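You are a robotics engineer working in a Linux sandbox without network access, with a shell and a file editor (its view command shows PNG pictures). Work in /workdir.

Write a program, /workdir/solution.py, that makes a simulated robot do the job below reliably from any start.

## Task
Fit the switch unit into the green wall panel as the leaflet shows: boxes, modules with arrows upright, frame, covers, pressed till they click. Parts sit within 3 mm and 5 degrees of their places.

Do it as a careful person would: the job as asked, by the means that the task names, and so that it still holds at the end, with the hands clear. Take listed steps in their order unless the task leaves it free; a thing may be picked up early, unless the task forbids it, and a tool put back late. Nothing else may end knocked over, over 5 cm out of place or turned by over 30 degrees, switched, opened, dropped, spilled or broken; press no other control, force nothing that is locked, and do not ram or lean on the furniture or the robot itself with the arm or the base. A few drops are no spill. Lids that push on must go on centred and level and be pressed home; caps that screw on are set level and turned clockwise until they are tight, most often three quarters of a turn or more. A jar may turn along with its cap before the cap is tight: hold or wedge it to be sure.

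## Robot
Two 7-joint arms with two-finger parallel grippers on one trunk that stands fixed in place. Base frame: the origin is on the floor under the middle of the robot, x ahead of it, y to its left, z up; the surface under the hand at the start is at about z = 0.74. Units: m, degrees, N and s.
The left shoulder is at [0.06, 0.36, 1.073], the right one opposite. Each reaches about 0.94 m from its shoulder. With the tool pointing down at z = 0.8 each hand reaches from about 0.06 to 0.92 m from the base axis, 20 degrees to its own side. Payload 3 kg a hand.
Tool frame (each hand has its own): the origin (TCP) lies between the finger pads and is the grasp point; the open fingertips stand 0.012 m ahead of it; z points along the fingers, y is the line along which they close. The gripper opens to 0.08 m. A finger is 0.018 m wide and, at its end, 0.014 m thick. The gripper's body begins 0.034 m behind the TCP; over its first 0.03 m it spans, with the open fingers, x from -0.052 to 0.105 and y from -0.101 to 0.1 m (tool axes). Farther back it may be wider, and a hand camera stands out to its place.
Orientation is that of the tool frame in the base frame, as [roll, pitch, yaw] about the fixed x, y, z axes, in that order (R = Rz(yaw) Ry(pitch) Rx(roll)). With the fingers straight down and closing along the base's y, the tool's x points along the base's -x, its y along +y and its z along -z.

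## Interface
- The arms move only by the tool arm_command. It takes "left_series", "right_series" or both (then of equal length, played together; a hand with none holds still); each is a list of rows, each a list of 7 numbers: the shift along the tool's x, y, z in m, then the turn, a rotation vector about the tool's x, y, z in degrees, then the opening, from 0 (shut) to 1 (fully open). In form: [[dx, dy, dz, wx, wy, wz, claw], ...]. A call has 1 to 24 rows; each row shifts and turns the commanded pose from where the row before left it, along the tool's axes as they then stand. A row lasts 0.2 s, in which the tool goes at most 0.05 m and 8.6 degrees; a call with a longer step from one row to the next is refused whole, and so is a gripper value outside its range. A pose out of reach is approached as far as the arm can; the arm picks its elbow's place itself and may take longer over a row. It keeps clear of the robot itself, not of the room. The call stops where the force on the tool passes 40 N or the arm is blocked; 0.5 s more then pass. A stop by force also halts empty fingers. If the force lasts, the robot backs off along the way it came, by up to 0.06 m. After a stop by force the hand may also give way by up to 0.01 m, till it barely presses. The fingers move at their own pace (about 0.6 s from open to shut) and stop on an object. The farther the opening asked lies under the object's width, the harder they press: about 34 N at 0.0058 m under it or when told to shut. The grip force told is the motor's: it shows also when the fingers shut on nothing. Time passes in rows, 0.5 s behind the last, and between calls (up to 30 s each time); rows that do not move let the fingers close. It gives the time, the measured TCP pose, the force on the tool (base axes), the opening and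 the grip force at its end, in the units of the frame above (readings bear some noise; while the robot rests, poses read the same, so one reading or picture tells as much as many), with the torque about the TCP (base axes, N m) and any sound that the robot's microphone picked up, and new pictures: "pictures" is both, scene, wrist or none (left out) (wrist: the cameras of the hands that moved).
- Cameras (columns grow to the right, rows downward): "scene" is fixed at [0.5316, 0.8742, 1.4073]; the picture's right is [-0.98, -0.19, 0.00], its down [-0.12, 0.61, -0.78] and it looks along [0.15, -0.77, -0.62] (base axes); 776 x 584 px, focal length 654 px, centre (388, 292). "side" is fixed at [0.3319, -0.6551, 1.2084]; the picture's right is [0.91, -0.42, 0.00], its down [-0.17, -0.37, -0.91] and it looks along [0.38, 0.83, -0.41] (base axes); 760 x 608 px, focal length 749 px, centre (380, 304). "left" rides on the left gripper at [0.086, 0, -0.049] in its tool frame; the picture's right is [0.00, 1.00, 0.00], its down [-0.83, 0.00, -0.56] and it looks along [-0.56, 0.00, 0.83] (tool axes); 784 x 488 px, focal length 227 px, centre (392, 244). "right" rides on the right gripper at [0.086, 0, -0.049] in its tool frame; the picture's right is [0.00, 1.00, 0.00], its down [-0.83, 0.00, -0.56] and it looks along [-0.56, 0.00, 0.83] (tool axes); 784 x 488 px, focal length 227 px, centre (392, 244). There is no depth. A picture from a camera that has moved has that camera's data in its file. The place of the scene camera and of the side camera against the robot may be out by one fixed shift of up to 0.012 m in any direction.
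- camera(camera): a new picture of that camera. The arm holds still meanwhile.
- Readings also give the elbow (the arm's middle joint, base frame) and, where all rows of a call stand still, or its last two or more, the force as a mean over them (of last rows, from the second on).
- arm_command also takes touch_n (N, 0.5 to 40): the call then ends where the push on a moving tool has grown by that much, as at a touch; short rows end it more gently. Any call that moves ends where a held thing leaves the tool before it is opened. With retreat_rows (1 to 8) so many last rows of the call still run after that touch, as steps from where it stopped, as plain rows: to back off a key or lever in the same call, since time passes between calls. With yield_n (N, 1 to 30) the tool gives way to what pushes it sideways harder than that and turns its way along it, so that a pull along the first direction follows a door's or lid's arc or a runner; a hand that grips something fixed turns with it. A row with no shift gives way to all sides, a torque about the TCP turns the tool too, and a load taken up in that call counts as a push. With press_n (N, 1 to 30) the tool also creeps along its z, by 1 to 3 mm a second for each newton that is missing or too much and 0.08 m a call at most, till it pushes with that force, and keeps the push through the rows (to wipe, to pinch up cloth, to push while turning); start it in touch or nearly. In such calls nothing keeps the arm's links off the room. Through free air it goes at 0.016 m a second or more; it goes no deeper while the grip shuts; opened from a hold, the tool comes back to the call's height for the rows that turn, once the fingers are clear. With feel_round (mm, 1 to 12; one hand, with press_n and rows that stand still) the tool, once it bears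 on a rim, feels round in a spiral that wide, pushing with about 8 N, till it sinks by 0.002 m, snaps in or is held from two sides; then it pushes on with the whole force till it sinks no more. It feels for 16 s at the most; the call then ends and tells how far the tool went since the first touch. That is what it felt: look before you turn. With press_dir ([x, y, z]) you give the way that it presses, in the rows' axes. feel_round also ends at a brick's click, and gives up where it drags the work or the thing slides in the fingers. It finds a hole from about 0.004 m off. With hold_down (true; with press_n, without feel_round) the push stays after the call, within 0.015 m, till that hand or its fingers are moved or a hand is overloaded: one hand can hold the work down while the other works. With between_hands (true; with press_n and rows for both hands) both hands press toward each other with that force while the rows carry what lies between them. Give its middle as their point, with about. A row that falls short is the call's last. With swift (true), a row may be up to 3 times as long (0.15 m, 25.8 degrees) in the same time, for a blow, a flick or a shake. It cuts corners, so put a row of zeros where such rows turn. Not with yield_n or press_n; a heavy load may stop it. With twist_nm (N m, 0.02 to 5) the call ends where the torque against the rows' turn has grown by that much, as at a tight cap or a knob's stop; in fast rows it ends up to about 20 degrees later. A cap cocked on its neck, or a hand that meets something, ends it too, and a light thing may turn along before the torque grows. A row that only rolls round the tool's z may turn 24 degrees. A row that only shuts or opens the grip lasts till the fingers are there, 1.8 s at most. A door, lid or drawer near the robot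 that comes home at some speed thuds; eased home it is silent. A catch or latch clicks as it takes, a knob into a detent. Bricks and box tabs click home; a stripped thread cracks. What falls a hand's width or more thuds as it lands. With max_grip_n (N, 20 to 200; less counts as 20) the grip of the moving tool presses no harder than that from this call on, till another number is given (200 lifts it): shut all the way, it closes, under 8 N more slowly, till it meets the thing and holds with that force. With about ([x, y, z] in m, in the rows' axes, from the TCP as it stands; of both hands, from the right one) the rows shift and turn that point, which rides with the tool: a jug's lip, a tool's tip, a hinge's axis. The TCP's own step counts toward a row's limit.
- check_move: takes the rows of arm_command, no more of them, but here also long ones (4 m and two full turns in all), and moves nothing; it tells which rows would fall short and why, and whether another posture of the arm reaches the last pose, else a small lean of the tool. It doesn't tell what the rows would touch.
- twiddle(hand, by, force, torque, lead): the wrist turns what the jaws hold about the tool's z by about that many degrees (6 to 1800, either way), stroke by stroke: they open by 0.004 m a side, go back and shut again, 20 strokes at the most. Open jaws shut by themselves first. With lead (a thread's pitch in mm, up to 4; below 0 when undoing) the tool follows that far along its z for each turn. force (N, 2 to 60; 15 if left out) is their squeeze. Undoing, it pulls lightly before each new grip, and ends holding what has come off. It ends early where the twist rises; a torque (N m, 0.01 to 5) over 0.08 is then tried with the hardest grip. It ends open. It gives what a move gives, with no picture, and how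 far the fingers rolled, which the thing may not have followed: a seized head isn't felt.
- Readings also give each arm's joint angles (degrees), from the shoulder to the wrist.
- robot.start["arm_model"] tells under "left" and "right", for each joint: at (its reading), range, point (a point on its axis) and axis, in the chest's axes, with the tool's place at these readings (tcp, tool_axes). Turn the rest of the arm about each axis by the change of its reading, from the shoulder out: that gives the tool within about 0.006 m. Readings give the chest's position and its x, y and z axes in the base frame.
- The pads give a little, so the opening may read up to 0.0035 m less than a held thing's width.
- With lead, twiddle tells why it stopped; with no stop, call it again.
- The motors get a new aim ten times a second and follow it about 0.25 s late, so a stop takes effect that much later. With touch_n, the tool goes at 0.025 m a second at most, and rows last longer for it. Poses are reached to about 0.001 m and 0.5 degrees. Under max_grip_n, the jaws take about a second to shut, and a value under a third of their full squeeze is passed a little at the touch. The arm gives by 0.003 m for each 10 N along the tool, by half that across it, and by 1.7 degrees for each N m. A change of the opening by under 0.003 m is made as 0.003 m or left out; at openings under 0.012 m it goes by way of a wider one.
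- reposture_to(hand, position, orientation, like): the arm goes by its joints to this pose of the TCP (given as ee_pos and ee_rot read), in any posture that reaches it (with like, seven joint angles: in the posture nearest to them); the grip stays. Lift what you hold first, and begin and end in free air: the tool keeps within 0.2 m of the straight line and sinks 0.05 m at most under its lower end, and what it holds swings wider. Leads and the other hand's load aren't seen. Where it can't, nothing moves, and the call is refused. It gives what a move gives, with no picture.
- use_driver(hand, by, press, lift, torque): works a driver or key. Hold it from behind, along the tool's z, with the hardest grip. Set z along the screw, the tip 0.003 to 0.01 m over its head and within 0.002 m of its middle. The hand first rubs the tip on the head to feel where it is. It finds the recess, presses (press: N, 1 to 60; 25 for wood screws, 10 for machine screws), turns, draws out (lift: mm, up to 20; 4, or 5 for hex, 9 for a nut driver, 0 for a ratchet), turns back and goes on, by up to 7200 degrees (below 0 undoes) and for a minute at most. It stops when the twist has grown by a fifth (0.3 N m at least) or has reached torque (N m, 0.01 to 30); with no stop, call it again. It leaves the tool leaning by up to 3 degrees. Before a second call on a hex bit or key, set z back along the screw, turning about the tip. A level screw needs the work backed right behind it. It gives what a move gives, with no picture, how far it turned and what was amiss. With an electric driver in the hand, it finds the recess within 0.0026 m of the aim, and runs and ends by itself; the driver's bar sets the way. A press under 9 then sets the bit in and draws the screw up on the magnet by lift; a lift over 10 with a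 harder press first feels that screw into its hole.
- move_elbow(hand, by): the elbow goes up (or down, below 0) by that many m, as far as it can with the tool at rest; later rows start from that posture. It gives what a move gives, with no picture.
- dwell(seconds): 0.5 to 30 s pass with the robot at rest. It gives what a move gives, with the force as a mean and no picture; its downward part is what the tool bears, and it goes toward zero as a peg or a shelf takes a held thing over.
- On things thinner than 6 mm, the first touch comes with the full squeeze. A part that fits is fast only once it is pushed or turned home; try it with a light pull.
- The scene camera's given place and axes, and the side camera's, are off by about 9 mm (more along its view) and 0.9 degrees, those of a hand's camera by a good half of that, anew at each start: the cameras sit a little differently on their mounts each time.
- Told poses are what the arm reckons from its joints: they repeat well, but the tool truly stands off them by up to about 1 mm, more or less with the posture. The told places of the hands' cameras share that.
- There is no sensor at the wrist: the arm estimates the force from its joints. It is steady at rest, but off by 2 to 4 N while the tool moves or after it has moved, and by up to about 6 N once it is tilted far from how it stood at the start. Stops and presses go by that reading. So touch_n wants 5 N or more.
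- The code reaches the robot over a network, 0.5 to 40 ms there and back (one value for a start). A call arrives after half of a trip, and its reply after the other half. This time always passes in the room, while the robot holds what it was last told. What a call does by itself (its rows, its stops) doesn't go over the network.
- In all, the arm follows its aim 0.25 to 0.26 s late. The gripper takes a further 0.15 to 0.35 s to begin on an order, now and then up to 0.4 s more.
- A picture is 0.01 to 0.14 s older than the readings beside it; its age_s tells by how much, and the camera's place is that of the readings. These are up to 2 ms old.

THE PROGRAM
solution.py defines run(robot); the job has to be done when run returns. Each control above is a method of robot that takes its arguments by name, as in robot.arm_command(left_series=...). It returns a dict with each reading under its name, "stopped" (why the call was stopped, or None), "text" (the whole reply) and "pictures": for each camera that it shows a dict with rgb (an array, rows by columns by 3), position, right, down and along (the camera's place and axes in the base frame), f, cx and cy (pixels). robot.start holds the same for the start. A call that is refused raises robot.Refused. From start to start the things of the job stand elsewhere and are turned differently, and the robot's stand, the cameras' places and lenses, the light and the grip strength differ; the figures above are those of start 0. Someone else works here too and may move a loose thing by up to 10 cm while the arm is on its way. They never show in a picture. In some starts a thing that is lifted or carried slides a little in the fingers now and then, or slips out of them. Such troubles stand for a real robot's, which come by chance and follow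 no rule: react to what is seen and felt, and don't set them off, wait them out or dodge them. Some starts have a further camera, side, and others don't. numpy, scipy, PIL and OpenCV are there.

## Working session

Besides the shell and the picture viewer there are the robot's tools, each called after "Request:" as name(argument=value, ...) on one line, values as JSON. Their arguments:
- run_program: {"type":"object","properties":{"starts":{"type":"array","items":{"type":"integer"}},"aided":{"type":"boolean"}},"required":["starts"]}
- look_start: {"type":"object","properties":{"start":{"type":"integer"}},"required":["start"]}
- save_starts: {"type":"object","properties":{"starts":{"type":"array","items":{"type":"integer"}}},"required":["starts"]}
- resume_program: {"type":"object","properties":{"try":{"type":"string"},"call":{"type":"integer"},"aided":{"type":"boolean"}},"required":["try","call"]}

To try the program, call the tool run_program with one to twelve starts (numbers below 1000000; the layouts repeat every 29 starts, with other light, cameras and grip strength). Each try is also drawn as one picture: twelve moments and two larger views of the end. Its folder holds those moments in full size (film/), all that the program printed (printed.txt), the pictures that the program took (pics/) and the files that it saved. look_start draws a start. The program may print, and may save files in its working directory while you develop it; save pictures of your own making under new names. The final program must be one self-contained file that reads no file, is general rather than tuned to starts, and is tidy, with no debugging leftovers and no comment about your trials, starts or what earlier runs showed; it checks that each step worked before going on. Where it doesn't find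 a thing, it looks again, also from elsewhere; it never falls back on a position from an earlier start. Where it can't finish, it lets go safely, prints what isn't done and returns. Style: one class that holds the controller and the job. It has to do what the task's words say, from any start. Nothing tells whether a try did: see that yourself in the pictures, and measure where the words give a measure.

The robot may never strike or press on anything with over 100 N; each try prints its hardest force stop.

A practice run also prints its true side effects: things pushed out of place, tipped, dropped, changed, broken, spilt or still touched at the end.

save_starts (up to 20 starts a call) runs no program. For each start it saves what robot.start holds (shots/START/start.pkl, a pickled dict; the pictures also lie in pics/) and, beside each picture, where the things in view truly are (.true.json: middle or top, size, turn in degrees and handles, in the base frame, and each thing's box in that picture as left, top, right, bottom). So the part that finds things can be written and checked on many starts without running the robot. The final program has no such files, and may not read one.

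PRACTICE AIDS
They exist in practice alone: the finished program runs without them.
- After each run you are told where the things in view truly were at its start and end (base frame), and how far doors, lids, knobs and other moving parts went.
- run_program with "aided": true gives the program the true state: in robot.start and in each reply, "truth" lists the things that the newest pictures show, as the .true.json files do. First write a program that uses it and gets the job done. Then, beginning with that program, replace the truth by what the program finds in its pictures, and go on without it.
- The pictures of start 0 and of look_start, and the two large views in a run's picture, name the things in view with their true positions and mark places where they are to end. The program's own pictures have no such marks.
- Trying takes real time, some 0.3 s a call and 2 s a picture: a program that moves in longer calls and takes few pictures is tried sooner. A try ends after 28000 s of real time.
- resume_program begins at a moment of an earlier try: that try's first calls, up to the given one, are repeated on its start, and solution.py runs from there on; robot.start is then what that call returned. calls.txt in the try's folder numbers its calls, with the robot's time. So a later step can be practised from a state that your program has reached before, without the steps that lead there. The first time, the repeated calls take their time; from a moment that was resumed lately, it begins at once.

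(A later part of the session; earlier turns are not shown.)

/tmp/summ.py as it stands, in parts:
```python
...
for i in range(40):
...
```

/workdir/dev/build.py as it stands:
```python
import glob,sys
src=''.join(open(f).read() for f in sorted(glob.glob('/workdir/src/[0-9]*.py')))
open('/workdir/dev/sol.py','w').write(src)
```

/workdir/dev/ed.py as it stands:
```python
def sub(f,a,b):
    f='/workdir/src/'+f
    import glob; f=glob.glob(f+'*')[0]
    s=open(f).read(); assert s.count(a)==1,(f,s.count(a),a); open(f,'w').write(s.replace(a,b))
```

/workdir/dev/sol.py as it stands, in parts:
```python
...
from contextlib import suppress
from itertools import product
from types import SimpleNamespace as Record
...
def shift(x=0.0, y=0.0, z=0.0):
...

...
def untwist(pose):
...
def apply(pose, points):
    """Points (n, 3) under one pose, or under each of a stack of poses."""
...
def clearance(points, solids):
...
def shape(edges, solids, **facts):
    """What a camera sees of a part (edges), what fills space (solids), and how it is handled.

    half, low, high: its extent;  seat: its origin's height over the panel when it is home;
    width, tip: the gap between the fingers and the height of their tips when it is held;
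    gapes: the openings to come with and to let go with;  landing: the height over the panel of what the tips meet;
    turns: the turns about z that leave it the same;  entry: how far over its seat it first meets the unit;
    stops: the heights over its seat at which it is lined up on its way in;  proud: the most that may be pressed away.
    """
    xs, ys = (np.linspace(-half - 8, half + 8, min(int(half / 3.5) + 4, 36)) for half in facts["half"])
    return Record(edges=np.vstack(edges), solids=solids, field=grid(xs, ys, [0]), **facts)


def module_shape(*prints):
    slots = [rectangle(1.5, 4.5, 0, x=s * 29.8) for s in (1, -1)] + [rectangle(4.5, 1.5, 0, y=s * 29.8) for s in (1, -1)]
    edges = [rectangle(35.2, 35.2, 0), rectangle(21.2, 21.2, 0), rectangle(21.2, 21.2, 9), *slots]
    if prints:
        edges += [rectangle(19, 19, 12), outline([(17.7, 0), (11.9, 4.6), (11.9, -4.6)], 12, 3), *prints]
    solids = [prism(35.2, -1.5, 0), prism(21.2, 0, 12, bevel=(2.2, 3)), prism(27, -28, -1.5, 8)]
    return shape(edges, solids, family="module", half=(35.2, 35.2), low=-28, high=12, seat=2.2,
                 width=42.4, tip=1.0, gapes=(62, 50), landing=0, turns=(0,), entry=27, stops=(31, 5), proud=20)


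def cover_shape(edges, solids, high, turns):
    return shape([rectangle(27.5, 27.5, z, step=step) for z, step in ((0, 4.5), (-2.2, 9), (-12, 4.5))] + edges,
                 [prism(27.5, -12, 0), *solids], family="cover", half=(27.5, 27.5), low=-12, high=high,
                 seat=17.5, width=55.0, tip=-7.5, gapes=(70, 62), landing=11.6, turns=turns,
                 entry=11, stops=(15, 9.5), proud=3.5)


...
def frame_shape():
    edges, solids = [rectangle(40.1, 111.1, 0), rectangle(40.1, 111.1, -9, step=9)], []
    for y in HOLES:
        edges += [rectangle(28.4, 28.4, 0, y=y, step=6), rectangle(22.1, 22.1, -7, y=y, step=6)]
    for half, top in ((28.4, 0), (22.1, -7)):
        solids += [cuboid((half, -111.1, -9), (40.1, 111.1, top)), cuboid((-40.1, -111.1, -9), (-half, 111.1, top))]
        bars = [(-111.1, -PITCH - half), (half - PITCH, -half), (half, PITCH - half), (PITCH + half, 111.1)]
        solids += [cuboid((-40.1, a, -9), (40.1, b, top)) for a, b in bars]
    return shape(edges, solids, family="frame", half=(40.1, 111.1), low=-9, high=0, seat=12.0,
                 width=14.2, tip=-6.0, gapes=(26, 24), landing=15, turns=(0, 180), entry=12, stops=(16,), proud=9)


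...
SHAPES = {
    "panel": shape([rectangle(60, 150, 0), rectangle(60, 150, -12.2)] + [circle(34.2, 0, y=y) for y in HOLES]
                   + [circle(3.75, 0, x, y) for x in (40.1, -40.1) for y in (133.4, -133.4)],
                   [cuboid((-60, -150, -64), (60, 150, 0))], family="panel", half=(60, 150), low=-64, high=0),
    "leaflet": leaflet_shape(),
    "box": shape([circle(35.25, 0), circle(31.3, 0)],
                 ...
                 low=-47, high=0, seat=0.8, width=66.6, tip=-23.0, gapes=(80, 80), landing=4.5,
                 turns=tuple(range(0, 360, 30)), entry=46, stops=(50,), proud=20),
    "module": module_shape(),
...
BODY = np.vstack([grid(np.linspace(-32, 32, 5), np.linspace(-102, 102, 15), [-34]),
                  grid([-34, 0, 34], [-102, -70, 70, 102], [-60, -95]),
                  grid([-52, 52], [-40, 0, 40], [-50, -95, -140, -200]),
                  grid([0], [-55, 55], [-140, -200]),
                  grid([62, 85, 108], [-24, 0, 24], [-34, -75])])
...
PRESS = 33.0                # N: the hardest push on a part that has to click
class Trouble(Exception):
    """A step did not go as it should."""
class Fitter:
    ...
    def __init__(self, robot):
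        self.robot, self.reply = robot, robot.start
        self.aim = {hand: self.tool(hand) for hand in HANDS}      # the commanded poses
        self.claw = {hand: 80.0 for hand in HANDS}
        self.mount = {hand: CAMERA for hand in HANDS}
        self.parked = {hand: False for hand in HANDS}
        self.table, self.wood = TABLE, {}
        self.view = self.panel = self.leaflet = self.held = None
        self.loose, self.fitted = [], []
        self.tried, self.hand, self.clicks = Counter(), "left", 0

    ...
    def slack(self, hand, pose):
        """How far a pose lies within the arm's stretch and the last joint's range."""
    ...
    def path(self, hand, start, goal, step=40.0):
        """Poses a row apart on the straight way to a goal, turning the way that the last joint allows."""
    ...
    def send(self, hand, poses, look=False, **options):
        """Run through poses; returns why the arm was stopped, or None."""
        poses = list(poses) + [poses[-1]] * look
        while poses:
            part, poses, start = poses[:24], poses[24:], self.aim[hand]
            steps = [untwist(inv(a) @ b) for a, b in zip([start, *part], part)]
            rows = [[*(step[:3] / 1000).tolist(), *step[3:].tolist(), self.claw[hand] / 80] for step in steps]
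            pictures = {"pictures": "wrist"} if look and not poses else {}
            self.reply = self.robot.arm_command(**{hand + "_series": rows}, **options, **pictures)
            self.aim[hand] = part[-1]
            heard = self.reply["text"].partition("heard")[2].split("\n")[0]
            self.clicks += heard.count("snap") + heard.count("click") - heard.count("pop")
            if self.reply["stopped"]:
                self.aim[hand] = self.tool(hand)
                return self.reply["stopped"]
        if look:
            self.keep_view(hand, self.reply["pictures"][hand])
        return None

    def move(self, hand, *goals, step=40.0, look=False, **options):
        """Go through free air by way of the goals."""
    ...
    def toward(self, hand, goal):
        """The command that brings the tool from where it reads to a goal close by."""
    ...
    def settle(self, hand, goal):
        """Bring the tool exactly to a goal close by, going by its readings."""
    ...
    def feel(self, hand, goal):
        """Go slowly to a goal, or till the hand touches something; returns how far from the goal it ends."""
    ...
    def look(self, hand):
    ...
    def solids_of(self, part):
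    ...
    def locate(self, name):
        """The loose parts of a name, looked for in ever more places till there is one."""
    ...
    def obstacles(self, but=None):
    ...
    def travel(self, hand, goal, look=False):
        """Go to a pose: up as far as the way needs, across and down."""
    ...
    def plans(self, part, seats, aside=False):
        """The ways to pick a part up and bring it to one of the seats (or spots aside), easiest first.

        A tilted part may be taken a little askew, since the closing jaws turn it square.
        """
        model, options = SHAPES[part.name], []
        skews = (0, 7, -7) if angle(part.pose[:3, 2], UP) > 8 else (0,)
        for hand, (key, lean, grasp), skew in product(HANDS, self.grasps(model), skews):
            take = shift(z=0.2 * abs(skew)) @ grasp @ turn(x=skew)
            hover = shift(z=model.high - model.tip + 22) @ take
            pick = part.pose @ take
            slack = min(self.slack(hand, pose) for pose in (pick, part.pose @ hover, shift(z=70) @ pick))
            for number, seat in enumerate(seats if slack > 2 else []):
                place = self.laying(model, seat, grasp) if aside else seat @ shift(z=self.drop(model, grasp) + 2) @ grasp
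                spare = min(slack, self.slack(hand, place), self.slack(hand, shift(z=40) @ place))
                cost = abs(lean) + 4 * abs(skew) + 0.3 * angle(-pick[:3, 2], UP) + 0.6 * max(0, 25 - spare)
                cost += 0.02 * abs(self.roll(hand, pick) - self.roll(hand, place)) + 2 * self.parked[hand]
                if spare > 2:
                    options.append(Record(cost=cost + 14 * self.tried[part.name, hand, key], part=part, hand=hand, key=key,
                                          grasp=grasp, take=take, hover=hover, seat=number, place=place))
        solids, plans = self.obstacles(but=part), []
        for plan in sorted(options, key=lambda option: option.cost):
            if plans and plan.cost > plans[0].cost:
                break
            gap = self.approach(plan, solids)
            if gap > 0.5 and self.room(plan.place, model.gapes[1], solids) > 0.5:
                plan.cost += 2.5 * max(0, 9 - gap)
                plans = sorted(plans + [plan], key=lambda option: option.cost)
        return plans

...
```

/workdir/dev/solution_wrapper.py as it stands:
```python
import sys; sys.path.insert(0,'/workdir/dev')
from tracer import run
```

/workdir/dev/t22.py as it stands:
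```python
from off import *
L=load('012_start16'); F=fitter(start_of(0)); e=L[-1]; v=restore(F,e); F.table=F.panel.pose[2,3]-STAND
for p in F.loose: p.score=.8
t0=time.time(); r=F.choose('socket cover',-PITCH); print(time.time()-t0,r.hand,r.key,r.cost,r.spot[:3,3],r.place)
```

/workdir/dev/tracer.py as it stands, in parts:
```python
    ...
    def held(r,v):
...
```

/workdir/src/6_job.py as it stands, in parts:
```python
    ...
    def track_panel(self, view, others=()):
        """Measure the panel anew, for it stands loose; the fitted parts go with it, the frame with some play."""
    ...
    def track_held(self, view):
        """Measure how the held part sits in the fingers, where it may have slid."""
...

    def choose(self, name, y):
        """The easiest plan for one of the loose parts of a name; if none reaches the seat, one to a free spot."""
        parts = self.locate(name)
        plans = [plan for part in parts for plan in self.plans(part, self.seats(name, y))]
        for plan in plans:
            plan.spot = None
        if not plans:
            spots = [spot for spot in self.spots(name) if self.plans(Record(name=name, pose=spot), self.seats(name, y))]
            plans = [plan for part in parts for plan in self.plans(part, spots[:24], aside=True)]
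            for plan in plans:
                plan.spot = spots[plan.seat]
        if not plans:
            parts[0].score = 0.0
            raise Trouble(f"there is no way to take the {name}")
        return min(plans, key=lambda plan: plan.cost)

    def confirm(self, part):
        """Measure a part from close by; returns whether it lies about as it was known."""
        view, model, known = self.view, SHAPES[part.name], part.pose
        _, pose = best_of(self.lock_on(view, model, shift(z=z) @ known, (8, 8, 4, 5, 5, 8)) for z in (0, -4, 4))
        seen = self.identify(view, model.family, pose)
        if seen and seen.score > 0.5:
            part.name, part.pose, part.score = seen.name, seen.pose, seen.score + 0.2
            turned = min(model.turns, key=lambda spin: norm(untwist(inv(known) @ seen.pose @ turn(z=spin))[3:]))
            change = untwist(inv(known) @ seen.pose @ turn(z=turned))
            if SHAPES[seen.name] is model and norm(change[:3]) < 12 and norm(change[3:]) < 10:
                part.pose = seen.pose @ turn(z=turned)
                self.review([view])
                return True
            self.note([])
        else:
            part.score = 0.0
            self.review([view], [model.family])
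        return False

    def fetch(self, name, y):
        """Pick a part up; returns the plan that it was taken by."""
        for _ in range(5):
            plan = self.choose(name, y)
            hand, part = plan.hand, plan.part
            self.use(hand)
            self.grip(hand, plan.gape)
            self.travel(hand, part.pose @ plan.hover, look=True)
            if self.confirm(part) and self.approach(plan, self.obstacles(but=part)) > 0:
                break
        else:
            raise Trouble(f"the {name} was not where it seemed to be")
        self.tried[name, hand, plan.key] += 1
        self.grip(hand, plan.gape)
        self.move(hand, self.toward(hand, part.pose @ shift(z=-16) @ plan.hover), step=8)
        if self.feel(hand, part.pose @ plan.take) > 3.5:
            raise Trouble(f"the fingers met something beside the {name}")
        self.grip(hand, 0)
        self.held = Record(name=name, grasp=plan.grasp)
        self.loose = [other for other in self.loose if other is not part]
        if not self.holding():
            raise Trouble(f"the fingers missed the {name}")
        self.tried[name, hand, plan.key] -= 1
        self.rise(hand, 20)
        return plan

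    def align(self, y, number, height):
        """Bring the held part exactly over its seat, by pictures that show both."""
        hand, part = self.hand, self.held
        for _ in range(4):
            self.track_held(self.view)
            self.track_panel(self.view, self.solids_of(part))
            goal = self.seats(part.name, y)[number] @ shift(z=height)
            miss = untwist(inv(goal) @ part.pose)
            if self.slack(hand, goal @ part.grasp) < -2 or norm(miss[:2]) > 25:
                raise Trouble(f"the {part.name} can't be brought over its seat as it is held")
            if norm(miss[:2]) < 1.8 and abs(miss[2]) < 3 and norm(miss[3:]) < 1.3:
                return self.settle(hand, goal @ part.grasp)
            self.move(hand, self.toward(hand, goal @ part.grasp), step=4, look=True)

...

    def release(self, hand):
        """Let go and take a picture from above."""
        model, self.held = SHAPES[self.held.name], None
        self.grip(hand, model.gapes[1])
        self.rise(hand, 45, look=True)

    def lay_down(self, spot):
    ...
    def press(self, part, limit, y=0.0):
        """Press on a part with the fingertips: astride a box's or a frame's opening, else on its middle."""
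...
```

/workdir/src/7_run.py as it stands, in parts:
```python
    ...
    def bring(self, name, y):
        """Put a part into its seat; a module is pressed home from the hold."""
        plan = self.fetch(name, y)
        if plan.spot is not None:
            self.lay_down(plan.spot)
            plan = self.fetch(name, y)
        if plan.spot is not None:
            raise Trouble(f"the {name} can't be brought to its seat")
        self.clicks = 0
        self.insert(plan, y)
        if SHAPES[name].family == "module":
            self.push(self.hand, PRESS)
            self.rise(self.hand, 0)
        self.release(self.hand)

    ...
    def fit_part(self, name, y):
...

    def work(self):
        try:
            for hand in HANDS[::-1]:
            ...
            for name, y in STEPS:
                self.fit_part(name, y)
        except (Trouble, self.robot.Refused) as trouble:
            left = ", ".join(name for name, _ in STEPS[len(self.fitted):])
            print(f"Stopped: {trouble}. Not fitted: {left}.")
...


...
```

```bash
cd /workdir && cat > /tmp/e8.py <<'EOF'
import sys,re; sys.path.insert(0,'/workdir/dev')
from ed import sub
sub('2','self.tried, self.hand, self.clicks = Counter(), "left", 0','self.tried, self.hand, self.clicks, self.popped = Counter(), "left", 0, False')
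sub('2','''heard.count("pop")
''','''heard.count("pop")
            self.popped |= "pop" in heard
''')
s=open('/workdir/src/6_job.py').read()
a=s.index('    def choose('); b=s.index('    def confirm(')
s=s[:a]+'''    def choose(self, name, y, detour):
        """The easiest plan for one of the loose parts of a name; with a detour it may lead to a free spot first."""
        parts, seats = self.locate(name), self.seats(name, y)
        plans = [plan for part in parts for plan in self.plans(part, seats)]
        if detour and all(plan.cost > 50 for plan in plans):
            spots = list(islice((spot for spot in self.spots(name) if self.plans(Record(name=name, pose=spot), seats)), 24))
            plans += [plan for part in parts for plan in self.plans(part, spots, aside=True)]
        if not plans:
            parts[0].score = 0.0
            raise Trouble(f"there is no way to take the {name}")
        return min(plans, key=lambda plan: plan.cost)

'''+s[b:]
open('/workdir/src/6_job.py','w').write(s)
sub('1','from itertools import product','from itertools import islice, product')
sub('6','def fetch(self, name, y):','def fetch(self, name, y, detour):')
sub('6','plan = self.choose(name, y)','plan = self.choose(name, y, detour)')
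sub('5','''                if spare > 2:
                    options.append(Record(cost=cost + 14 * self.tried[part.name, hand, key], part=part, hand=hand, key=key,
                                          grasp=grasp, take=take, hover=hover, seat=number, place=place))
''','''                cost += 14 * self.tried[part.name, hand, key] + (30 if aside else 5 * max(0, abs(lean) - model.lean))
                if spare > 2:
                    options.append(Record(cost=cost, part=part, hand=hand, key=key, grasp=grasp, take=take, hover=hover,
                                          seat=number, place=place, spot=seat if aside else None))
''')
sub('1','''proud: the most that may be pressed away.''','''proud: the most that may be pressed away;
    lean: how far the hand may lean with a firm hold.''')
sub('1','stops=(31, 5), proud=20)','stops=(31, 5), proud=20, lean=30)')
sub('1','proud=3.5)','proud=3.5, lean=15)')
sub('1','stops=(16,), proud=9)','stops=(16,), proud=9, lean=30)')
sub('1','stops=(50,), proud=20)','stops=(50,), proud=20, lean=30)')
sub('7','''        plan = self.fetch(name, y)
        if plan.spot is not None:
            self.lay_down(plan.spot)
            plan = self.fetch(name, y)
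        if plan.spot is not None:
            raise Trouble(f"the {name} can't be brought to its seat")
''','''        plan = self.fetch(name, y, detour=True)
        if plan.spot is not None:
            self.lay_down(plan.spot)
            plan = self.fetch(name, y, detour=False)
''')
s=open('/workdir/src/6_job.py').read()
a=s.index('    def align('); b=s.index('    def release(')
s=s[:a]+'''    def align(self, y, number, offset):
        """Bring the held part exactly to an offset from its seat, by pictures that show both."""
        hand, part = self.hand, self.held
        for _ in range(4):
            self.track_held(self.view)
            self.track_panel(self.view, self.solids_of(part))
            seat = self.seats(part.name, y)[number]
            miss, goal = untwist(inv(seat @ offset) @ part.pose), seat @ offset @ part.grasp
            body = apply(seat @ shift(z=self.drop(SHAPES[part.name], part.grasp)) @ part.grasp, BODY)
            if self.slack(hand, goal) < -2 or norm(miss[:2]) > 25 or clearance(body, self.obstacles()) < 2:
                raise Trouble(f"the {part.name} can't be brought to its seat as it is held")
            if norm(miss[:2]) < 1.8 and abs(miss[2]) < 3 and norm(miss[3:]) < 1.3:
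                return self.settle(hand, goal)
            self.move(hand, self.toward(hand, goal), step=4, look=True)
        raise Trouble(f"the {part.name} does not keep still in the fingers")

    def lower(self, y, number, nudge):
        """Lower the held part into its seat as far as the fingers allow; returns whether it went in."""
        hand, part, model = self.hand, self.held, SHAPES[self.held.name]

        def miss(height):
            return self.feel(hand, self.seats(part.name, y)[number] @ shift(*nudge, height) @ part.grasp)

        self.align(y, number, shift(*nudge, model.stops[0]))
        for height in model.stops[1:]:
            if miss(height) > 2.5:
                return False
            self.look(hand)
            self.align(y, number, shift(*nudge, height))
        drop = self.drop(model, part.grasp)
        return miss(drop + 0.7 if drop else -1.0) < (2.2 if model.family == "cover" else 3.5) or self.clicks > 0

    def insert(self, plan, y):
        """Carry the held part to its seat and put it in; if it meets a rim, lift it and try anew, a little to the side."""
        hand, part, model = self.hand, self.held, SHAPES[self.held.name]
        self.travel(hand, self.seats(part.name, y)[plan.seat] @ shift(z=model.entry + 16) @ part.grasp, look=True)
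        for nudge in ((0, 0), (0, 0), (0.6, 0), (-0.6, 0), (0, 0.6), (0, -0.6), (0, 0)):
            if self.lower(y, plan.seat, nudge):
                return
            self.move(hand, self.seats(part.name, y)[plan.seat] @ shift(z=model.stops[0] + 2) @ part.grasp, step=8, look=True)
        raise Trouble(f"the {part.name} does not go into its seat")

'''+s[b:]
open('/workdir/src/6_job.py','w').write(s)
sub('7','''    def work(self):''','''    def secure(self):
        """If something was heard to come loose, press on each cover till nothing under it clicks any more."""
        for _ in range(3):
            covers, self.popped = self.fitted[-3:] * self.popped, False
            for cover in covers:
                for _ in range(3):
                    self.clicks = 0
                    self.track_panel(self.view)
                    self.press(cover, PRESS)
                    if self.clicks <= 0:
                        break

    def work(self):''')
sub('7','''                self.fit_part(name, y)
        except''','''                self.fit_part(name, y)
            self.secure()
        except''')
EOF
python3 /tmp/e8.py; sed -i 's/lambda r,n,y:P(.PLAN/lambda r,n,y,d:P('"'"'PLAN/' dev/tracer.py; sed -i 's/self.fetch(name, y, detour=True)/self.fetch(name, y, True)/; s/self.fetch(name, y, detour=False)/self.fetch(name, y, False)/' src/7_run.py; grep -n "PLAN" dev/tracer.py | cut -c1-100; python3 dev/build.py; cp dev/solution_wrapper.py solution.py; cd dev; sed -i "s/-PITCH)/-PITCH,True)/" t22.py; python3 t22.py; grep -h -A1 "feel miss 2\.[0-9]" ../runs/015*/trace.txt | cut -c1-120
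```

```text
20:    hook('choose',lambda r,n,y,d:P('PLAN',n,y,r.hand,r.key,'lean %.0f cost %.0f'%(angle(-r.grasp[
1.1437780857086182 left (270, 0) 63.939869241754295 [459.76  40.39 752.34] [[ -0.69   0.71   0.15 459.76]
 [  0.69   0.71  -0.15  40.41]
 [ -0.21  -0.    -0.98 767.3 ]
 [  0.     0.     0.     1.  ]]
[106 228s]    feel miss 2.0 0.64 -0.02 1.86 F [ 0.4 -1.8  2.1]
      call 111 t 231.4 |  ['heard: snap']
--
[133 266s]    feel miss 2.0 0.47 -0.09 1.96 F [0.9 0.9 0.1]
      call 137 t 268.4 |  ['heard: snap']
--
[159 299s]    feel miss 2.0 0.06 0.06 1.97 F [-0.3  0.6  0.5]
      call 164 t 302.4 |  ['heard: snap']
--
[105 231s]    feel miss 2.3 -0.43 -0.12 2.23 F [ 1.6 -2.3  1.2]
      call 109 t 234.1 |  ['heard: snap']
--
[130 262s]    feel miss 2.2 -0.14 1.04 1.93 F [-0.6  0.4  0.9]
      call 134 t 264.8 |  ['heard: snap']
--
[108 238s]    feel miss 2.1 -0.28 -0.29 2.09 F [-2.  -0.8  3.2]
      call 112 t 241.0 |  ['heard: snap']
--
[132 274s]    feel miss 2.0 0.02 0.47 1.97 F [-0.4  2.2  2.7]
      call 137 t 277.2 |  ['heard: snap']
--
[107 228s]    feel miss 2.4 0.62 0.37 2.25 F [-0.2 -1.4  2. ]
      call 112 t 231.5 |  ['heard: snap']
--
[131 258s]    feel miss 2.0 -0.91 0.74 1.59 F [0.  0.6 2.5]
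      call 135 t 260.7 |  ['heard: snap']
--
[264 472s]    feel miss 2.9 0.29 -0.15 2.88 F [ 1.5 -1.6  0.4]
[265 474s]    held m0.84 in tool -0.15 -0.13 3.79 | on panel -0.47 1.33 42.87 -0.11 -0.34 -0.64 | panel m0.83 652.04 -0.
--
[104 226s]    feel miss 2.3 0.35 -0.84 2.15 F [0.5 1.8 1.1]
      call 108 t 229.2 |  ['heard: snap']
--
[158 297s]    feel miss 2.0 0.09 -0.56 1.96 F [-0.6 -0.5  1.2]
      call 163 t 300.5 |  ['heard: snap']
--
[221 475s]    feel miss 2.6 -0.47 -0.27 2.57 F [ 0.   1.  -0.2]
[223 478s]   seat socket cover ('-0.26 -0.34 1.33 0.48 -0.11 -0.19', 0.92)
```

```bash
cd /workdir && cat > /tmp/e9.py <<'EOF'
import sys,re; sys.path.insert(0,'/workdir/dev')
from ed import sub
sub('6','''as far as the fingers allow; returns whether it went in."""''','''as far as the fingers allow; returns by how much it was held up."""''')
sub('6','''            if miss(height) > 2.5:
                return False
''','''            if miss(height) > 2.5:
                return np.inf
''')
sub('6','''        return miss(drop + 0.7 if drop else -1.0) < (2.2 if model.family == "cover" else 3.5) or self.clicks > 0
''','''        return miss(drop + 0.7) if drop else miss(-1.0) - 1.0
''')
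sub('6','''        for nudge in ((0, 0), (0, 0), (0.6, 0), (-0.6, 0), (0, 0.6), (0, -0.6), (0, 0)):
            if self.lower(y, plan.seat, nudge):
                return
            self.move(hand, self.seats(part.name, y)[plan.seat] @ shift(z=model.stops[0] + 2) @ part.grasp, step=8, look=True)
        raise Trouble(f"the {part.name} does not go into its seat")
''','''        miss = self.lower(y, plan.seat, (0, 0))
        for nudge in ((0, 0), (0.6, 0), (-0.6, 0), (0, 0.6), (0, -0.6), (0, 0)):
            if miss > 2.7 and self.clicks <= 0:
                self.move(hand, self.seats(part.name, y)[plan.seat] @ shift(z=model.stops[0] + 2) @ part.grasp, step=8, look=True)
                miss = self.lower(y, plan.seat, nudge)
        if miss > 5 and self.clicks <= 0:
            raise Trouble(f"the {part.name} does not go into its seat")
''')
EOF
python3 /tmp/e9.py; python3 dev/build.py; grep -h -B1 "seat box\|seat frame" runs/015*/trace.txt | grep -v "^--" | cut -c1-100 | head -24
```

```text
[33 125s]    feel miss 0.6 0.08 0.55 -0.33 F [0.  0.1 0. ]
[35 128s]   seat box ('-0.17 -0.00 1.02 -0.16 0.14 0.00', 0.97)
[42 135s]    push 1 F [-3.   2.6 18.7] z 829.6
[43 137s]   seat box ('-0.07 -0.40 -0.28 -0.20 -0.07 0.00', 0.94)
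[56 156s]    feel miss 0.8 0.31 -0.53 0.48 F [ 0.9 -0.1  0.8]
[58 159s]   seat box ('0.11 -0.28 1.28 0.21 -0.07 -0.00', 0.95)
[65 166s]    push 1 F [-5.1  3.4 19.7] z 829.7
[66 168s]   seat box ('0.18 -0.08 -0.07 0.06 -0.26 0.00', 0.96)
[77 186s]    feel miss 0.3 -0.05 -0.32 0.12 F [ 1.6 -0.3 -0.1]
[79 189s]   seat box ('-0.25 -0.58 1.00 0.08 -0.11 -0.00', 0.96)
[86 196s]    push 1 F [-4.7  4.3 18.7] z 829.6
[87 197s]   seat box ('-0.08 -0.80 -0.25 0.09 -0.06 0.00', 0.95)
[181 330s]    feel miss 0.9 -0.88 -0.16 0.13 F [ 2.2 -0.6  0.4]
[183 333s]   seat frame ('0.11 -1.03 -0.35 0.05 -0.06 -0.23', 0.82)
[32 129s]    feel miss 0.1 -0.10 0.04 0.09 F [-1.4 -0.1 -0.5]
[34 132s]   seat box ('0.23 -0.13 1.31 -0.08 0.10 -0.00', 0.95)
[41 139s]    push 1 F [-6.3  4.2 20.4] z 829.9
[42 140s]   seat box ('-0.13 0.02 0.01 -0.01 0.39 0.00', 0.95)
[55 160s]    feel miss 0.1 -0.13 -0.02 -0.01 F [-1.6 -0.9  0.6]
[57 163s]   seat box ('-0.06 0.11 1.03 -0.18 0.39 0.00', 0.94)
[64 170s]    push 1 F [-7.1  3.6 22.9] z 829.8
[65 172s]   seat box ('-0.15 0.18 -0.13 0.00 0.38 0.00', 0.94)
[76 190s]    feel miss 0.6 -0.61 -0.08 -0.21 F [-1.5 -1.2 -0.2]
[78 193s]   seat box ('0.24 -0.16 1.28 -0.10 0.05 -0.00', 0.97)
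```

Request:
run_program(starts=[2035,2041,2055,2069,2083,2097,2111,2125], aided=true)

```text
start 2035: the program ran to its end; ended at 465 s after 261 calls; force stops 0; side effects: none; picture: runs/018_start2035/film.png
truly, at the start (base frame, m): grey triple frame middle [0.7, -0.05, 0.764], turned -90.0 degrees; orange cavity box middle [0.525, 0.167, 0.775], turned -90.0 degrees; orange cavity box middle [0.615, 0.271, 0.775], turned -179.0 degrees; orange cavity box middle [0.63, 0.167, 0.775], turned -90.0 degrees; black switch module middle [0.529, -0.393, 0.772], turned -60.0 degrees; rocker cover middle [0.705, 0.269, 0.761], turned -110.0 degrees; blue dimmer module middle [0.702, -0.231, 0.772], turned -149.0 degrees; knob cover middle [0.684, -0.403, 0.764], turned -50.0 degrees; red socket module middle [0.427, -0.145, 0.76], turned 140.0 degrees; socket cover middle [0.767, 0.168, 0.757], turned 1.0 degrees; green wall panel middle [0.55, -0.05, 0.784], turned -90.0 degrees; switch kit board middle [0.61, -0.05, 0.75], turned -90.0 degrees
truly, at the end (base frame, m): grey triple frame middle [0.55, -0.05, 0.824], turned -90.0 degrees; orange cavity box middle [0.551, -0.122, 0.794], turned -119.0 degrees; orange cavity box middle [0.551, -0.051, 0.794], turned 156.0 degrees; orange cavity box middle [0.55, 0.02, 0.794], turned -95.0 degrees; black switch module middle [0.55, 0.02, 0.811], turned -90.0 degrees; rocker cover middle [0.55, 0.02, 0.83], turned -90.0 degrees; blue dimmer module middle [0.551, -0.051, 0.811], turned -90.0 degrees; knob cover middle [0.551, -0.051, 0.834], turned 0.0 degrees; red socket module middle [0.551, -0.122, 0.811], turned -90.0 degrees; socket cover middle [0.551, -0.122, 0.831], turned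 -89.0 degrees

start 2041: the program ran to its end; ended at 475 s after 286 calls; force stops 0; side effects: none; picture: runs/018_start2041/film.png
truly, at the start (base frame, m): grey triple frame middle [0.8, 0.1, 0.764], turned -90.0 degrees; orange cavity box middle [0.625, 0.317, 0.775], turned -90.0 degrees; orange cavity box middle [0.69, 0.42, 0.775], turned -91.0 degrees; orange cavity box middle [0.73, 0.317, 0.775], turned -90.0 degrees; black switch module middle [0.616, -0.238, 0.772], turned 99.0 degrees; rocker cover middle [0.874, 0.377, 0.756], turned -29.0 degrees; blue dimmer module middle [0.76, -0.083, 0.772], turned 1.0 degrees; knob cover middle [0.808, -0.25, 0.764], turned 149.0 degrees; red socket module middle [0.546, -0.114, 0.766], turned -81.0 degrees; socket cover middle [0.815, 0.27, 0.761], turned -90.0 degrees; green wall panel middle [0.65, 0.1, 0.784], turned -90.0 degrees; switch kit board middle [0.71, 0.1, 0.75], turned -90.0 degrees
truly, at the end (base frame, m): grey triple frame middle [0.653, 0.1, 0.824], turned -90.0 degrees; orange cavity box middle [0.652, 0.029, 0.794], turned -114.0 degrees; orange cavity box middle [0.652, 0.1, 0.794], turned -122.0 degrees; orange cavity box middle [0.652, 0.171, 0.794], turned -115.0 degrees; black switch module middle [0.652, 0.171, 0.811], turned -90.0 degrees; rocker cover middle [0.652, 0.171, 0.83], turned -90.0 degrees; blue dimmer module middle [0.652, 0.1, 0.811], turned -90.0 degrees; knob cover middle [0.652, 0.1, 0.834], turned 178.0 degrees; red socket module middle [0.652, 0.029, 0.811], turned -90.0 degrees; socket cover middle [0.652, 0.029, 0.831], turned -90.0 degrees
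truly, parts that move: white mailer left inner wall turns from 90 (shut) to 0 (open) degrees: 0 at the start, 0 to 0 on the way, 0 at the end; white mailer left outer wall turns from 90 (shut) to 0 (open) degrees: 0 at the start, 0 to 0 on the way, 0 at the end; white mailer left front ear turns from 90 (shut) to 0 (open) degrees: -0 at the start, -0 to -0 on the way, -0 at the end; white mailer front wall turns from 90 (shut) to 0 (open) degrees: 0 at the start, 0 to 0 on the way, 0 at the end; white mailer right outer wall turns from 90 (shut) to 0 (open) degrees: 0 at the start, 0 to 0 on the way, 0 at the end; white mailer right inner wall turns from 90 (shut) to 0 (open) degrees: 0 at the start, 0 to 0 on the way, 0 at the end; white mailer right front ear turns from 90 (shut) to 0 (open) degrees: -0 at the start, -0 to -0 on the way, -0 at the end

start 2055: the program ran to its end; ended at 493 s after 302 calls; force stops 0; side effects: none; picture: runs/018_start2055/film.png
truly, at the start (base frame, m): grey triple frame middle [0.8, 0.15, 0.764], turned -90.0 degrees; orange cavity box middle [0.625, 0.367, 0.775], turned -90.0 degrees; orange cavity box middle [0.741, 0.467, 0.775], turned -4.0 degrees; orange cavity box middle [0.73, 0.367, 0.775], turned -90.0 degrees; black switch module middle [0.62, -0.185, 0.772], turned -157.0 degrees; rocker cover middle [0.866, 0.448, 0.757], turned 100.0 degrees; blue dimmer module middle [0.825, -0.086, 0.772], turned 86.0 degrees; knob cover middle [0.716, -0.212, 0.764], turned 60.0 degrees; red socket module middle [0.541, -0.045, 0.76], turned 177.0 degrees; socket cover middle [0.831, 0.321, 0.761], turned 127.0 degrees; green wall panel middle [0.65, 0.15, 0.784], turned -90.0 degrees; switch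 kit board middle [0.71, 0.15, 0.75], turned -90.0 degrees
truly, at the end (base frame, m): grey triple frame middle [0.649, 0.15, 0.824], turned -90.0 degrees; orange cavity box middle [0.65, 0.078, 0.794], turned -114.0 degrees; orange cavity box middle [0.649, 0.149, 0.794], turned -29.0 degrees; orange cavity box middle [0.649, 0.22, 0.794], turned -89.0 degrees; black switch module middle [0.649, 0.22, 0.811], turned -90.0 degrees; rocker cover middle [0.649, 0.22, 0.83], turned -91.0 degrees; blue dimmer module middle [0.649, 0.149, 0.811], turned -90.0 degrees; knob cover middle [0.649, 0.149, 0.834], turned 90.0 degrees; red socket module middle [0.65, 0.078, 0.811], turned -90.0 degrees; socket cover middle [0.65, 0.078, 0.831], turned 89.0 degrees

start 2069: the program ran to its end; ended at 497 s after 271 calls; force stops 0; side effects: none; picture: runs/018_start2069/film.png
truly, at the start (base frame, m): grey triple frame middle [0.75, 0.15, 0.764], turned -90.0 degrees; orange cavity box middle [0.575, 0.367, 0.775], turned -90.0 degrees; orange cavity box middle [0.649, 0.47, 0.775], turned -126.0 degrees; orange cavity box middle [0.68, 0.367, 0.775], turned -90.0 degrees; black switch module middle [0.487, -0.079, 0.76], turned 29.0 degrees; rocker cover middle [0.742, 0.453, 0.761], turned 180.0 degrees; blue dimmer module middle [0.79, -0.036, 0.772], turned 161.0 degrees; knob cover middle [0.636, -0.165, 0.764], turned -179.0 degrees; red socket module middle [0.476, -0.18, 0.76], turned -83.0 degrees; socket cover middle [0.765, 0.32, 0.761], turned -90.0 degrees; green wall panel middle [0.6, 0.15, 0.784], turned -90.0 degrees; switch kit board middle [0.66, 0.15, 0.75], turned -90.0 degrees
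truly, at the end (base frame, m): grey triple frame middle [0.599, 0.151, 0.824], turned -90.0 degrees; orange cavity box middle [0.6, 0.08, 0.794], turned -127.0 degrees; orange cavity box middle [0.599, 0.151, 0.794], turned -161.0 degrees; orange cavity box middle [0.599, 0.222, 0.794], turned -115.0 degrees; black switch module middle [0.599, 0.222, 0.811], turned -90.0 degrees; rocker cover middle [0.599, 0.222, 0.83], turned -90.0 degrees; blue dimmer module middle [0.599, 0.151, 0.811], turned -89.0 degrees; knob cover middle [0.599, 0.151, 0.834], turned 180.0 degrees; red socket module middle [0.6, 0.08, 0.811], turned -90.0 degrees; socket cover middle [0.6, 0.08, 0.831], turned -89.0 degrees

start 2083: the program ran to its end; ended at 499 s after 297 calls; force stops 0; side effects: none; picture: runs/018_start2083/film.png
truly, at the start (base frame, m): grey triple frame middle [0.7, 0.1, 0.764], turned -90.0 degrees; orange cavity box middle [0.525, 0.317, 0.775], turned -90.0 degrees; orange cavity box middle [0.525, 0.42, 0.775], turned -90.0 degrees; orange cavity box middle [0.659, 0.301, 0.775], turned 0.0 degrees; black switch module middle [0.431, -0.23, 0.76], turned -140.0 degrees; rocker cover middle [0.745, 0.415, 0.761], turned 89.0 degrees; blue dimmer module middle [0.694, -0.072, 0.772], turned 16.0 degrees; knob cover middle [0.663, -0.22, 0.764], turned 145.0 degrees; red socket module middle [0.525, -0.117, 0.772], turned -90.0 degrees; socket cover middle [0.762, 0.27, 0.759], turned 105.0 degrees; green wall panel middle [0.55, 0.1, 0.784], turned -90.0 degrees; switch kit board middle [0.61, 0.1, 0.75], turned -90.0 degrees; switch unit leaflet middle [0.925, 0.134, 0.873], turned -92.0 degrees
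truly, at the end (base frame, m): grey triple frame middle [0.551, 0.103, 0.824], turned -90.0 degrees; orange cavity box middle [0.552, 0.103, 0.794], turned -115.0 degrees; orange cavity box middle [0.551, 0.174, 0.794], turned -115.0 degrees; orange cavity box middle [0.552, 0.032, 0.794], turned -35.0 degrees; black switch module middle [0.551, 0.174, 0.811], turned -90.0 degrees; rocker cover middle [0.551, 0.174, 0.83], turned -90.0 degrees; blue dimmer module middle [0.552, 0.103, 0.811], turned -90.0 degrees; knob cover middle [0.552, 0.103, 0.834], turned 180.0 degrees; red socket module middle [0.552, 0.032, 0.811], turned -89.0 degrees; socket cover middle [0.552, 0.032, 0.831], turned 90.0 degrees

start 2097: the program crashed; ended at 466 s after 202 calls; force stops 0; side effects: none; picture: runs/018_start2097/film.png
truly, at the start (base frame, m): grey triple frame middle [0.8, 0.05, 0.764], turned -90.0 degrees; orange cavity box middle [0.625, 0.267, 0.775], turned -90.0 degrees; orange cavity box middle [0.625, 0.37, 0.775], turned -90.0 degrees; orange cavity box middle [0.73, 0.267, 0.775], turned -90.0 degrees; black switch module middle [0.625, -0.27, 0.772], turned -90.0 degrees; rocker cover middle [0.765, 0.381, 0.761], turned 175.0 degrees; blue dimmer module middle [0.758, -0.176, 0.772], turned 1.0 degrees; knob cover middle [0.817, -0.289, 0.764], turned 142.0 degrees; red socket module middle [0.535, -0.204, 0.76], turned -88.0 degrees; socket cover middle [0.836, 0.254, 0.761], turned 178.0 degrees; green wall panel middle [0.65, 0.05, 0.784], turned -90.0 degrees; switch kit board middle [0.71, 0.05, 0.75], turned -90.0 degrees
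truly, at the end (base frame, m): grey triple frame middle [0.774, 0.054, 0.764], turned -87.0 degrees; orange cavity box middle [0.65, 0.12, 0.794], turned -95.0 degrees; orange cavity box middle [0.65, 0.049, 0.794], turned -122.0 degrees; orange cavity box middle [0.65, -0.022, 0.794], turned -120.0 degrees; black switch module middle [0.65, 0.12, 0.811], turned -90.0 degrees; rocker cover middle [0.765, 0.381, 0.761], turned 176.0 degrees; blue dimmer module middle [0.65, 0.049, 0.811], turned -90.0 degrees; knob cover middle [0.817, -0.289, 0.764], turned 142.0 degrees; red socket module middle [0.65, -0.022, 0.811], turned -90.0 degrees; socket cover middle [0.836, 0.254, 0.761], turned 178.0 degrees; green wall panel middle [0.65, 0.049, 0.784], turned -90.0 degrees; switch kit board middle [0.71, 0.05, 0.75], turned -90.0 degrees; switch unit leaflet middle [1.043, -0.024, 0.873], turned -87.0 degrees
Trying again: the left hand was stopped: stopped in row 7 (left hand): the held thing left the tool; the commanded pose is now the measured one.
Trying again: the frame was not where it seemed to be.
Traceback (most recent call last):
  File "/workdir/dev/tracer.py", line 39, in run
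    with contextlib.redirect_stdout(out): F.work()
                                          ~~~~~~^^
  File "/workdir/dev/sol.py", line 1256, in work
    self.fit_part(name, y)
    ~~~~~~~~~~~~~^^^^^^^^^
  File "/workdir/dev/sol.py", line 1230, in fit_part
    self.review([self.view], [SHAPES[name].family] * (known < self.wanted()[name]))
                             ~~~~~~~~~~~~~~~~~~~~~~^~~~~~~~~~~~~~~~~~~~~~~~~~~~~~~
TypeError: can't multiply sequence by non-int of type 'numpy.bool'

start 2111: the program ran to its end; ended at 494 s after 292 calls; force stops 0; side effects: none; picture: runs/018_start2111/film.png
truly, at the start (base frame, m): grey triple frame middle [0.7, 0.05, 0.764], turned -90.0 degrees; orange cavity box middle [0.525, 0.267, 0.775], turned -90.0 degrees; orange cavity box middle [0.525, 0.37, 0.775], turned -90.0 degrees; orange cavity box middle [0.63, 0.267, 0.775], turned -90.0 degrees; black switch module middle [0.439, -0.291, 0.76], turned 112.0 degrees; rocker cover middle [0.74, 0.322, 0.761], turned -16.0 degrees; blue dimmer module middle [0.736, -0.17, 0.772], turned -65.0 degrees; knob cover middle [0.687, -0.278, 0.764], turned -131.0 degrees; red socket module middle [0.428, -0.116, 0.76], turned 164.0 degrees; socket cover middle [0.715, 0.22, 0.761], turned -90.0 degrees; green wall panel middle [0.55, 0.05, 0.784], turned -90.0 degrees; switch kit board middle [0.61, 0.05, 0.75], turned -90.0 degrees
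truly, at the end (base frame, m): grey triple frame middle [0.551, 0.05, 0.824], turned -90.0 degrees; orange cavity box middle [0.55, -0.021, 0.794], turned -124.0 degrees; orange cavity box middle [0.551, 0.121, 0.794], turned -116.0 degrees; orange cavity box middle [0.55, 0.05, 0.794], turned -115.0 degrees; black switch module middle [0.551, 0.121, 0.811], turned -90.0 degrees; rocker cover middle [0.551, 0.121, 0.83], turned -91.0 degrees; blue dimmer module middle [0.55, 0.05, 0.811], turned -90.0 degrees; knob cover middle [0.55, 0.05, 0.834], turned -89.0 degrees; red socket module middle [0.55, -0.021, 0.811], turned -90.0 degrees; socket cover middle [0.55, -0.021, 0.831], turned -90.0 degrees
Trying again: the panel is not where it was.

start 2125: the program ran to its end; ended at 463 s after 271 calls; force stops 0; side effects: none; picture: runs/018_start2125/film.png
truly, at the start (base frame, m): grey triple frame middle [0.75, 0.0, 0.764], turned -90.0 degrees; orange cavity box middle [0.672, 0.313, 0.775], turned 30.0 degrees; orange cavity box middle [0.552, 0.327, 0.775], turned -22.0 degrees; orange cavity box middle [0.68, 0.217, 0.775], turned -90.0 degrees; black switch module middle [0.496, -0.356, 0.766], turned 11.0 degrees; rocker cover middle [0.78, 0.313, 0.761], turned -136.0 degrees; blue dimmer module middle [0.735, -0.188, 0.772], turned 111.0 degrees; knob cover middle [0.698, -0.341, 0.764], turned -143.0 degrees; red socket module middle [0.524, -0.214, 0.772], turned 57.0 degrees; socket cover middle [0.765, 0.17, 0.761], turned -90.0 degrees; green wall panel middle [0.6, 0.0, 0.784], turned -90.0 degrees; switch kit board middle [0.66, 0.0, 0.75], turned -90.0 degrees
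truly, at the end (base frame, m): grey triple frame middle [0.6, -0.001, 0.824], turned -90.0 degrees; orange cavity box middle [0.601, -0.001, 0.794], turned 4.0 degrees; orange cavity box middle [0.601, 0.07, 0.794], turned -50.0 degrees; orange cavity box middle [0.6, -0.072, 0.794], turned -115.0 degrees; black switch module middle [0.601, 0.07, 0.811], turned -90.0 degrees; rocker cover middle [0.601, 0.07, 0.83], turned -89.0 degrees; blue dimmer module middle [0.601, -0.001, 0.811], turned -90.0 degrees; knob cover middle [0.601, -0.001, 0.834], turned -89.0 degrees; red socket module middle [0.6, -0.072, 0.811], turned -90.0 degrees; socket cover middle [0.6, -0.072, 0.831], turned -90.0 degrees
```

```bash
cd /workdir; python3 dev/summ.py '018_*'; ls runs/018_start2041/pics | head -5; n=$(grep -n "left the tool" runs/018_start2097/trace.txt | head -1 | cut -d: -f1); sed -n "$((n-5)),\$p" runs/018_start2097/trace.txt | grep -v "changed by as" | sed 's/  */ /g; s/\.\([0-9]\)[0-9]/.\1/g' | cut -c1-200; echo; grep -B4 -A6 "not where" runs/018_start2111/trace.txt | grep -v "changed by as" | sed 's/  */ /g; s/\.\([0-9]\)[0-9]/.\1/g' | cut -c1-200
```

```text
== 018_start2035
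   box l0 cf!
== 018_start2041
== 018_start2055
   knob cb r0 f0.9 h h f1.1 h f4.1 h f0.6 h f3.6 h f0.4 h f4.0 h f0.5 h f0.9 s(0.2 -0.2 1.6) f13.5 P1 s(-0.0 -0.3 0.8)
== 018_start2069
   socketm r0 cf!
== 018_start2083
   switchm l0 f0.4 h h f0.6 h f4.0 h f4.4 h h f1.0 h f3.9 h f0.5 h f2.0 P1 s(-0.0 -0.5 -0.4)
== 018_start2097
   frame l5 f0.7 <<Trying again: the left hand was stopped: stopped in row 7 (l>> s(None)
   frame l5 cf!
   frame l5 cf!
   frame l5 cf!
   frame l5 cf!
   frame l5 cf! <<Trying again: the frame was not where it seemed to be.>> s(None)
== 018_start2111
   socketm r15 f0.9 <<Trying again: the panel is not where it was.>> f2.1 s(None)
   rockerr l0 f0.6 h h f1.1 h f4.0 h f0.3 h h h f2.7 s(-0.1 0.0 2.6) f12.1 P1 s(-0.0 -0.2 -0.8)
== 018_start2125
   knob cb r0 cf!
000_left.json
000_left.png
000_right.json
000_right.png
000_scene.json
[165 318s] survey ('right', ['frame'], 0, 250) ['frame 0.7 799,50,769 y0 t0', 'socket cover 0.7 836,254,766 y88 t1', 'rocker cover 0.6 766,381,766 y-95 t1', 'knob cover 0.6 817,-289,764 y52 t1']
[165 318s] PLAN frame 0.0 left (180, 35.5) lean 5 cost 9 gape 26 
[170 347s] confirm True frame 1.1 800.0 49.5 769.9 yaw -0.4 tilt 0.1
[172 349s] feel miss 0.7 -0.3 0.3 0.5 F [-0.2 -1.1 -0.1]
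[174 352s] fetched op 13.0
 call 175 t 353.5 | stopped in row 7 (left hand): the held thing left the tool; the commanded pose is now the measured one []
Trying again: the left hand was stopped: stopped in row 7 (left hand): the held thing left the tool; the commanded pose is now the measured one.
[180 365s] seat frame None
[183 382s] survey ('left', ['frame'], 0, 250) ['socket cover 0.7 836,254,766 y88 t1', 'rocker cover 0.6 766,381,766 y-95 t1', 'knob cover 0.6 817,-289,764 y52 t1']
[188 412s] survey ('right', ['frame'], 0, 250) ['socket cover 0.7 836,254,766 y88 t1', 'rocker cover 0.6 766,381,766 y-95 t1', 'knob cover 0.6 817,-289,764 y52 t1', 'frame 0.4 774,53,770 y3 t0']
[188 412s] PLAN frame 0.0 left (180, 35.5) lean 5 cost 11 gape 26 
[193 440s] confirm False frame 0.0 773.5 52.7 769.6 yaw 3.0 tilt 0.1
[193 440s] PLAN frame 0.0 left (180, 35.5) lean 5 cost 8 gape 26 
[194 444s] confirm False frame 0.0 774.1 52.8 769.8 yaw 2.3 tilt 0.3
[194 444s] PLAN frame 0.0 left (180, 35.5) lean 5 cost 8 gape 26 
[195 447s] confirm False frame 0.0 774.3 52.8 770.0 yaw 2.3 tilt 0.2
[195 447s] PLAN frame 0.0 left (180, 35.5) lean 5 cost 8 gape 26 
[196 450s] confirm False frame 0.0 774.3 52.8 769.9 yaw 2.3 tilt 0.2
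[196 450s] PLAN frame 0.0 left (180, 35.5) lean 5 cost 8 gape 26 
[197 453s] confirm False frame 0.0 774.3 52.9 769.9 yaw 2.3 tilt 0.2
Trying again: the frame was not where it seemed to be.
[202 466s] seat frame None

[138 272s] PLAN socket module -71.0 right (90, 0) lean 15 cost 22 gape 62 
[141 281s] confirm True socket module 1.0 428.2 -116.3 768.9 yaw -105.6 tilt 0.0
[143 283s] feel miss 0.9 0.3 -0.5 0.5 F [-0.5 0. 0.9]
[145 286s] fetched op 41.2
Trying again: the panel is not where it was.
[149 296s] feel miss 2.1 0.8 0.5 1.8 F [ 1. -1.3 -0.3]
[153 305s] seat socket module None
[153 305s] PLAN socket module -71.0 right (90, 0) lean 0 cost 0 gape 62 
[155 310s] confirm True socket module 0.8 361.0 47.9 768.9 yaw 0.0 tilt 0.3
[157 312s] feel miss 1.1 0.6 -0.8 0.2 F [ 1.5 -0.7 0.7]
```

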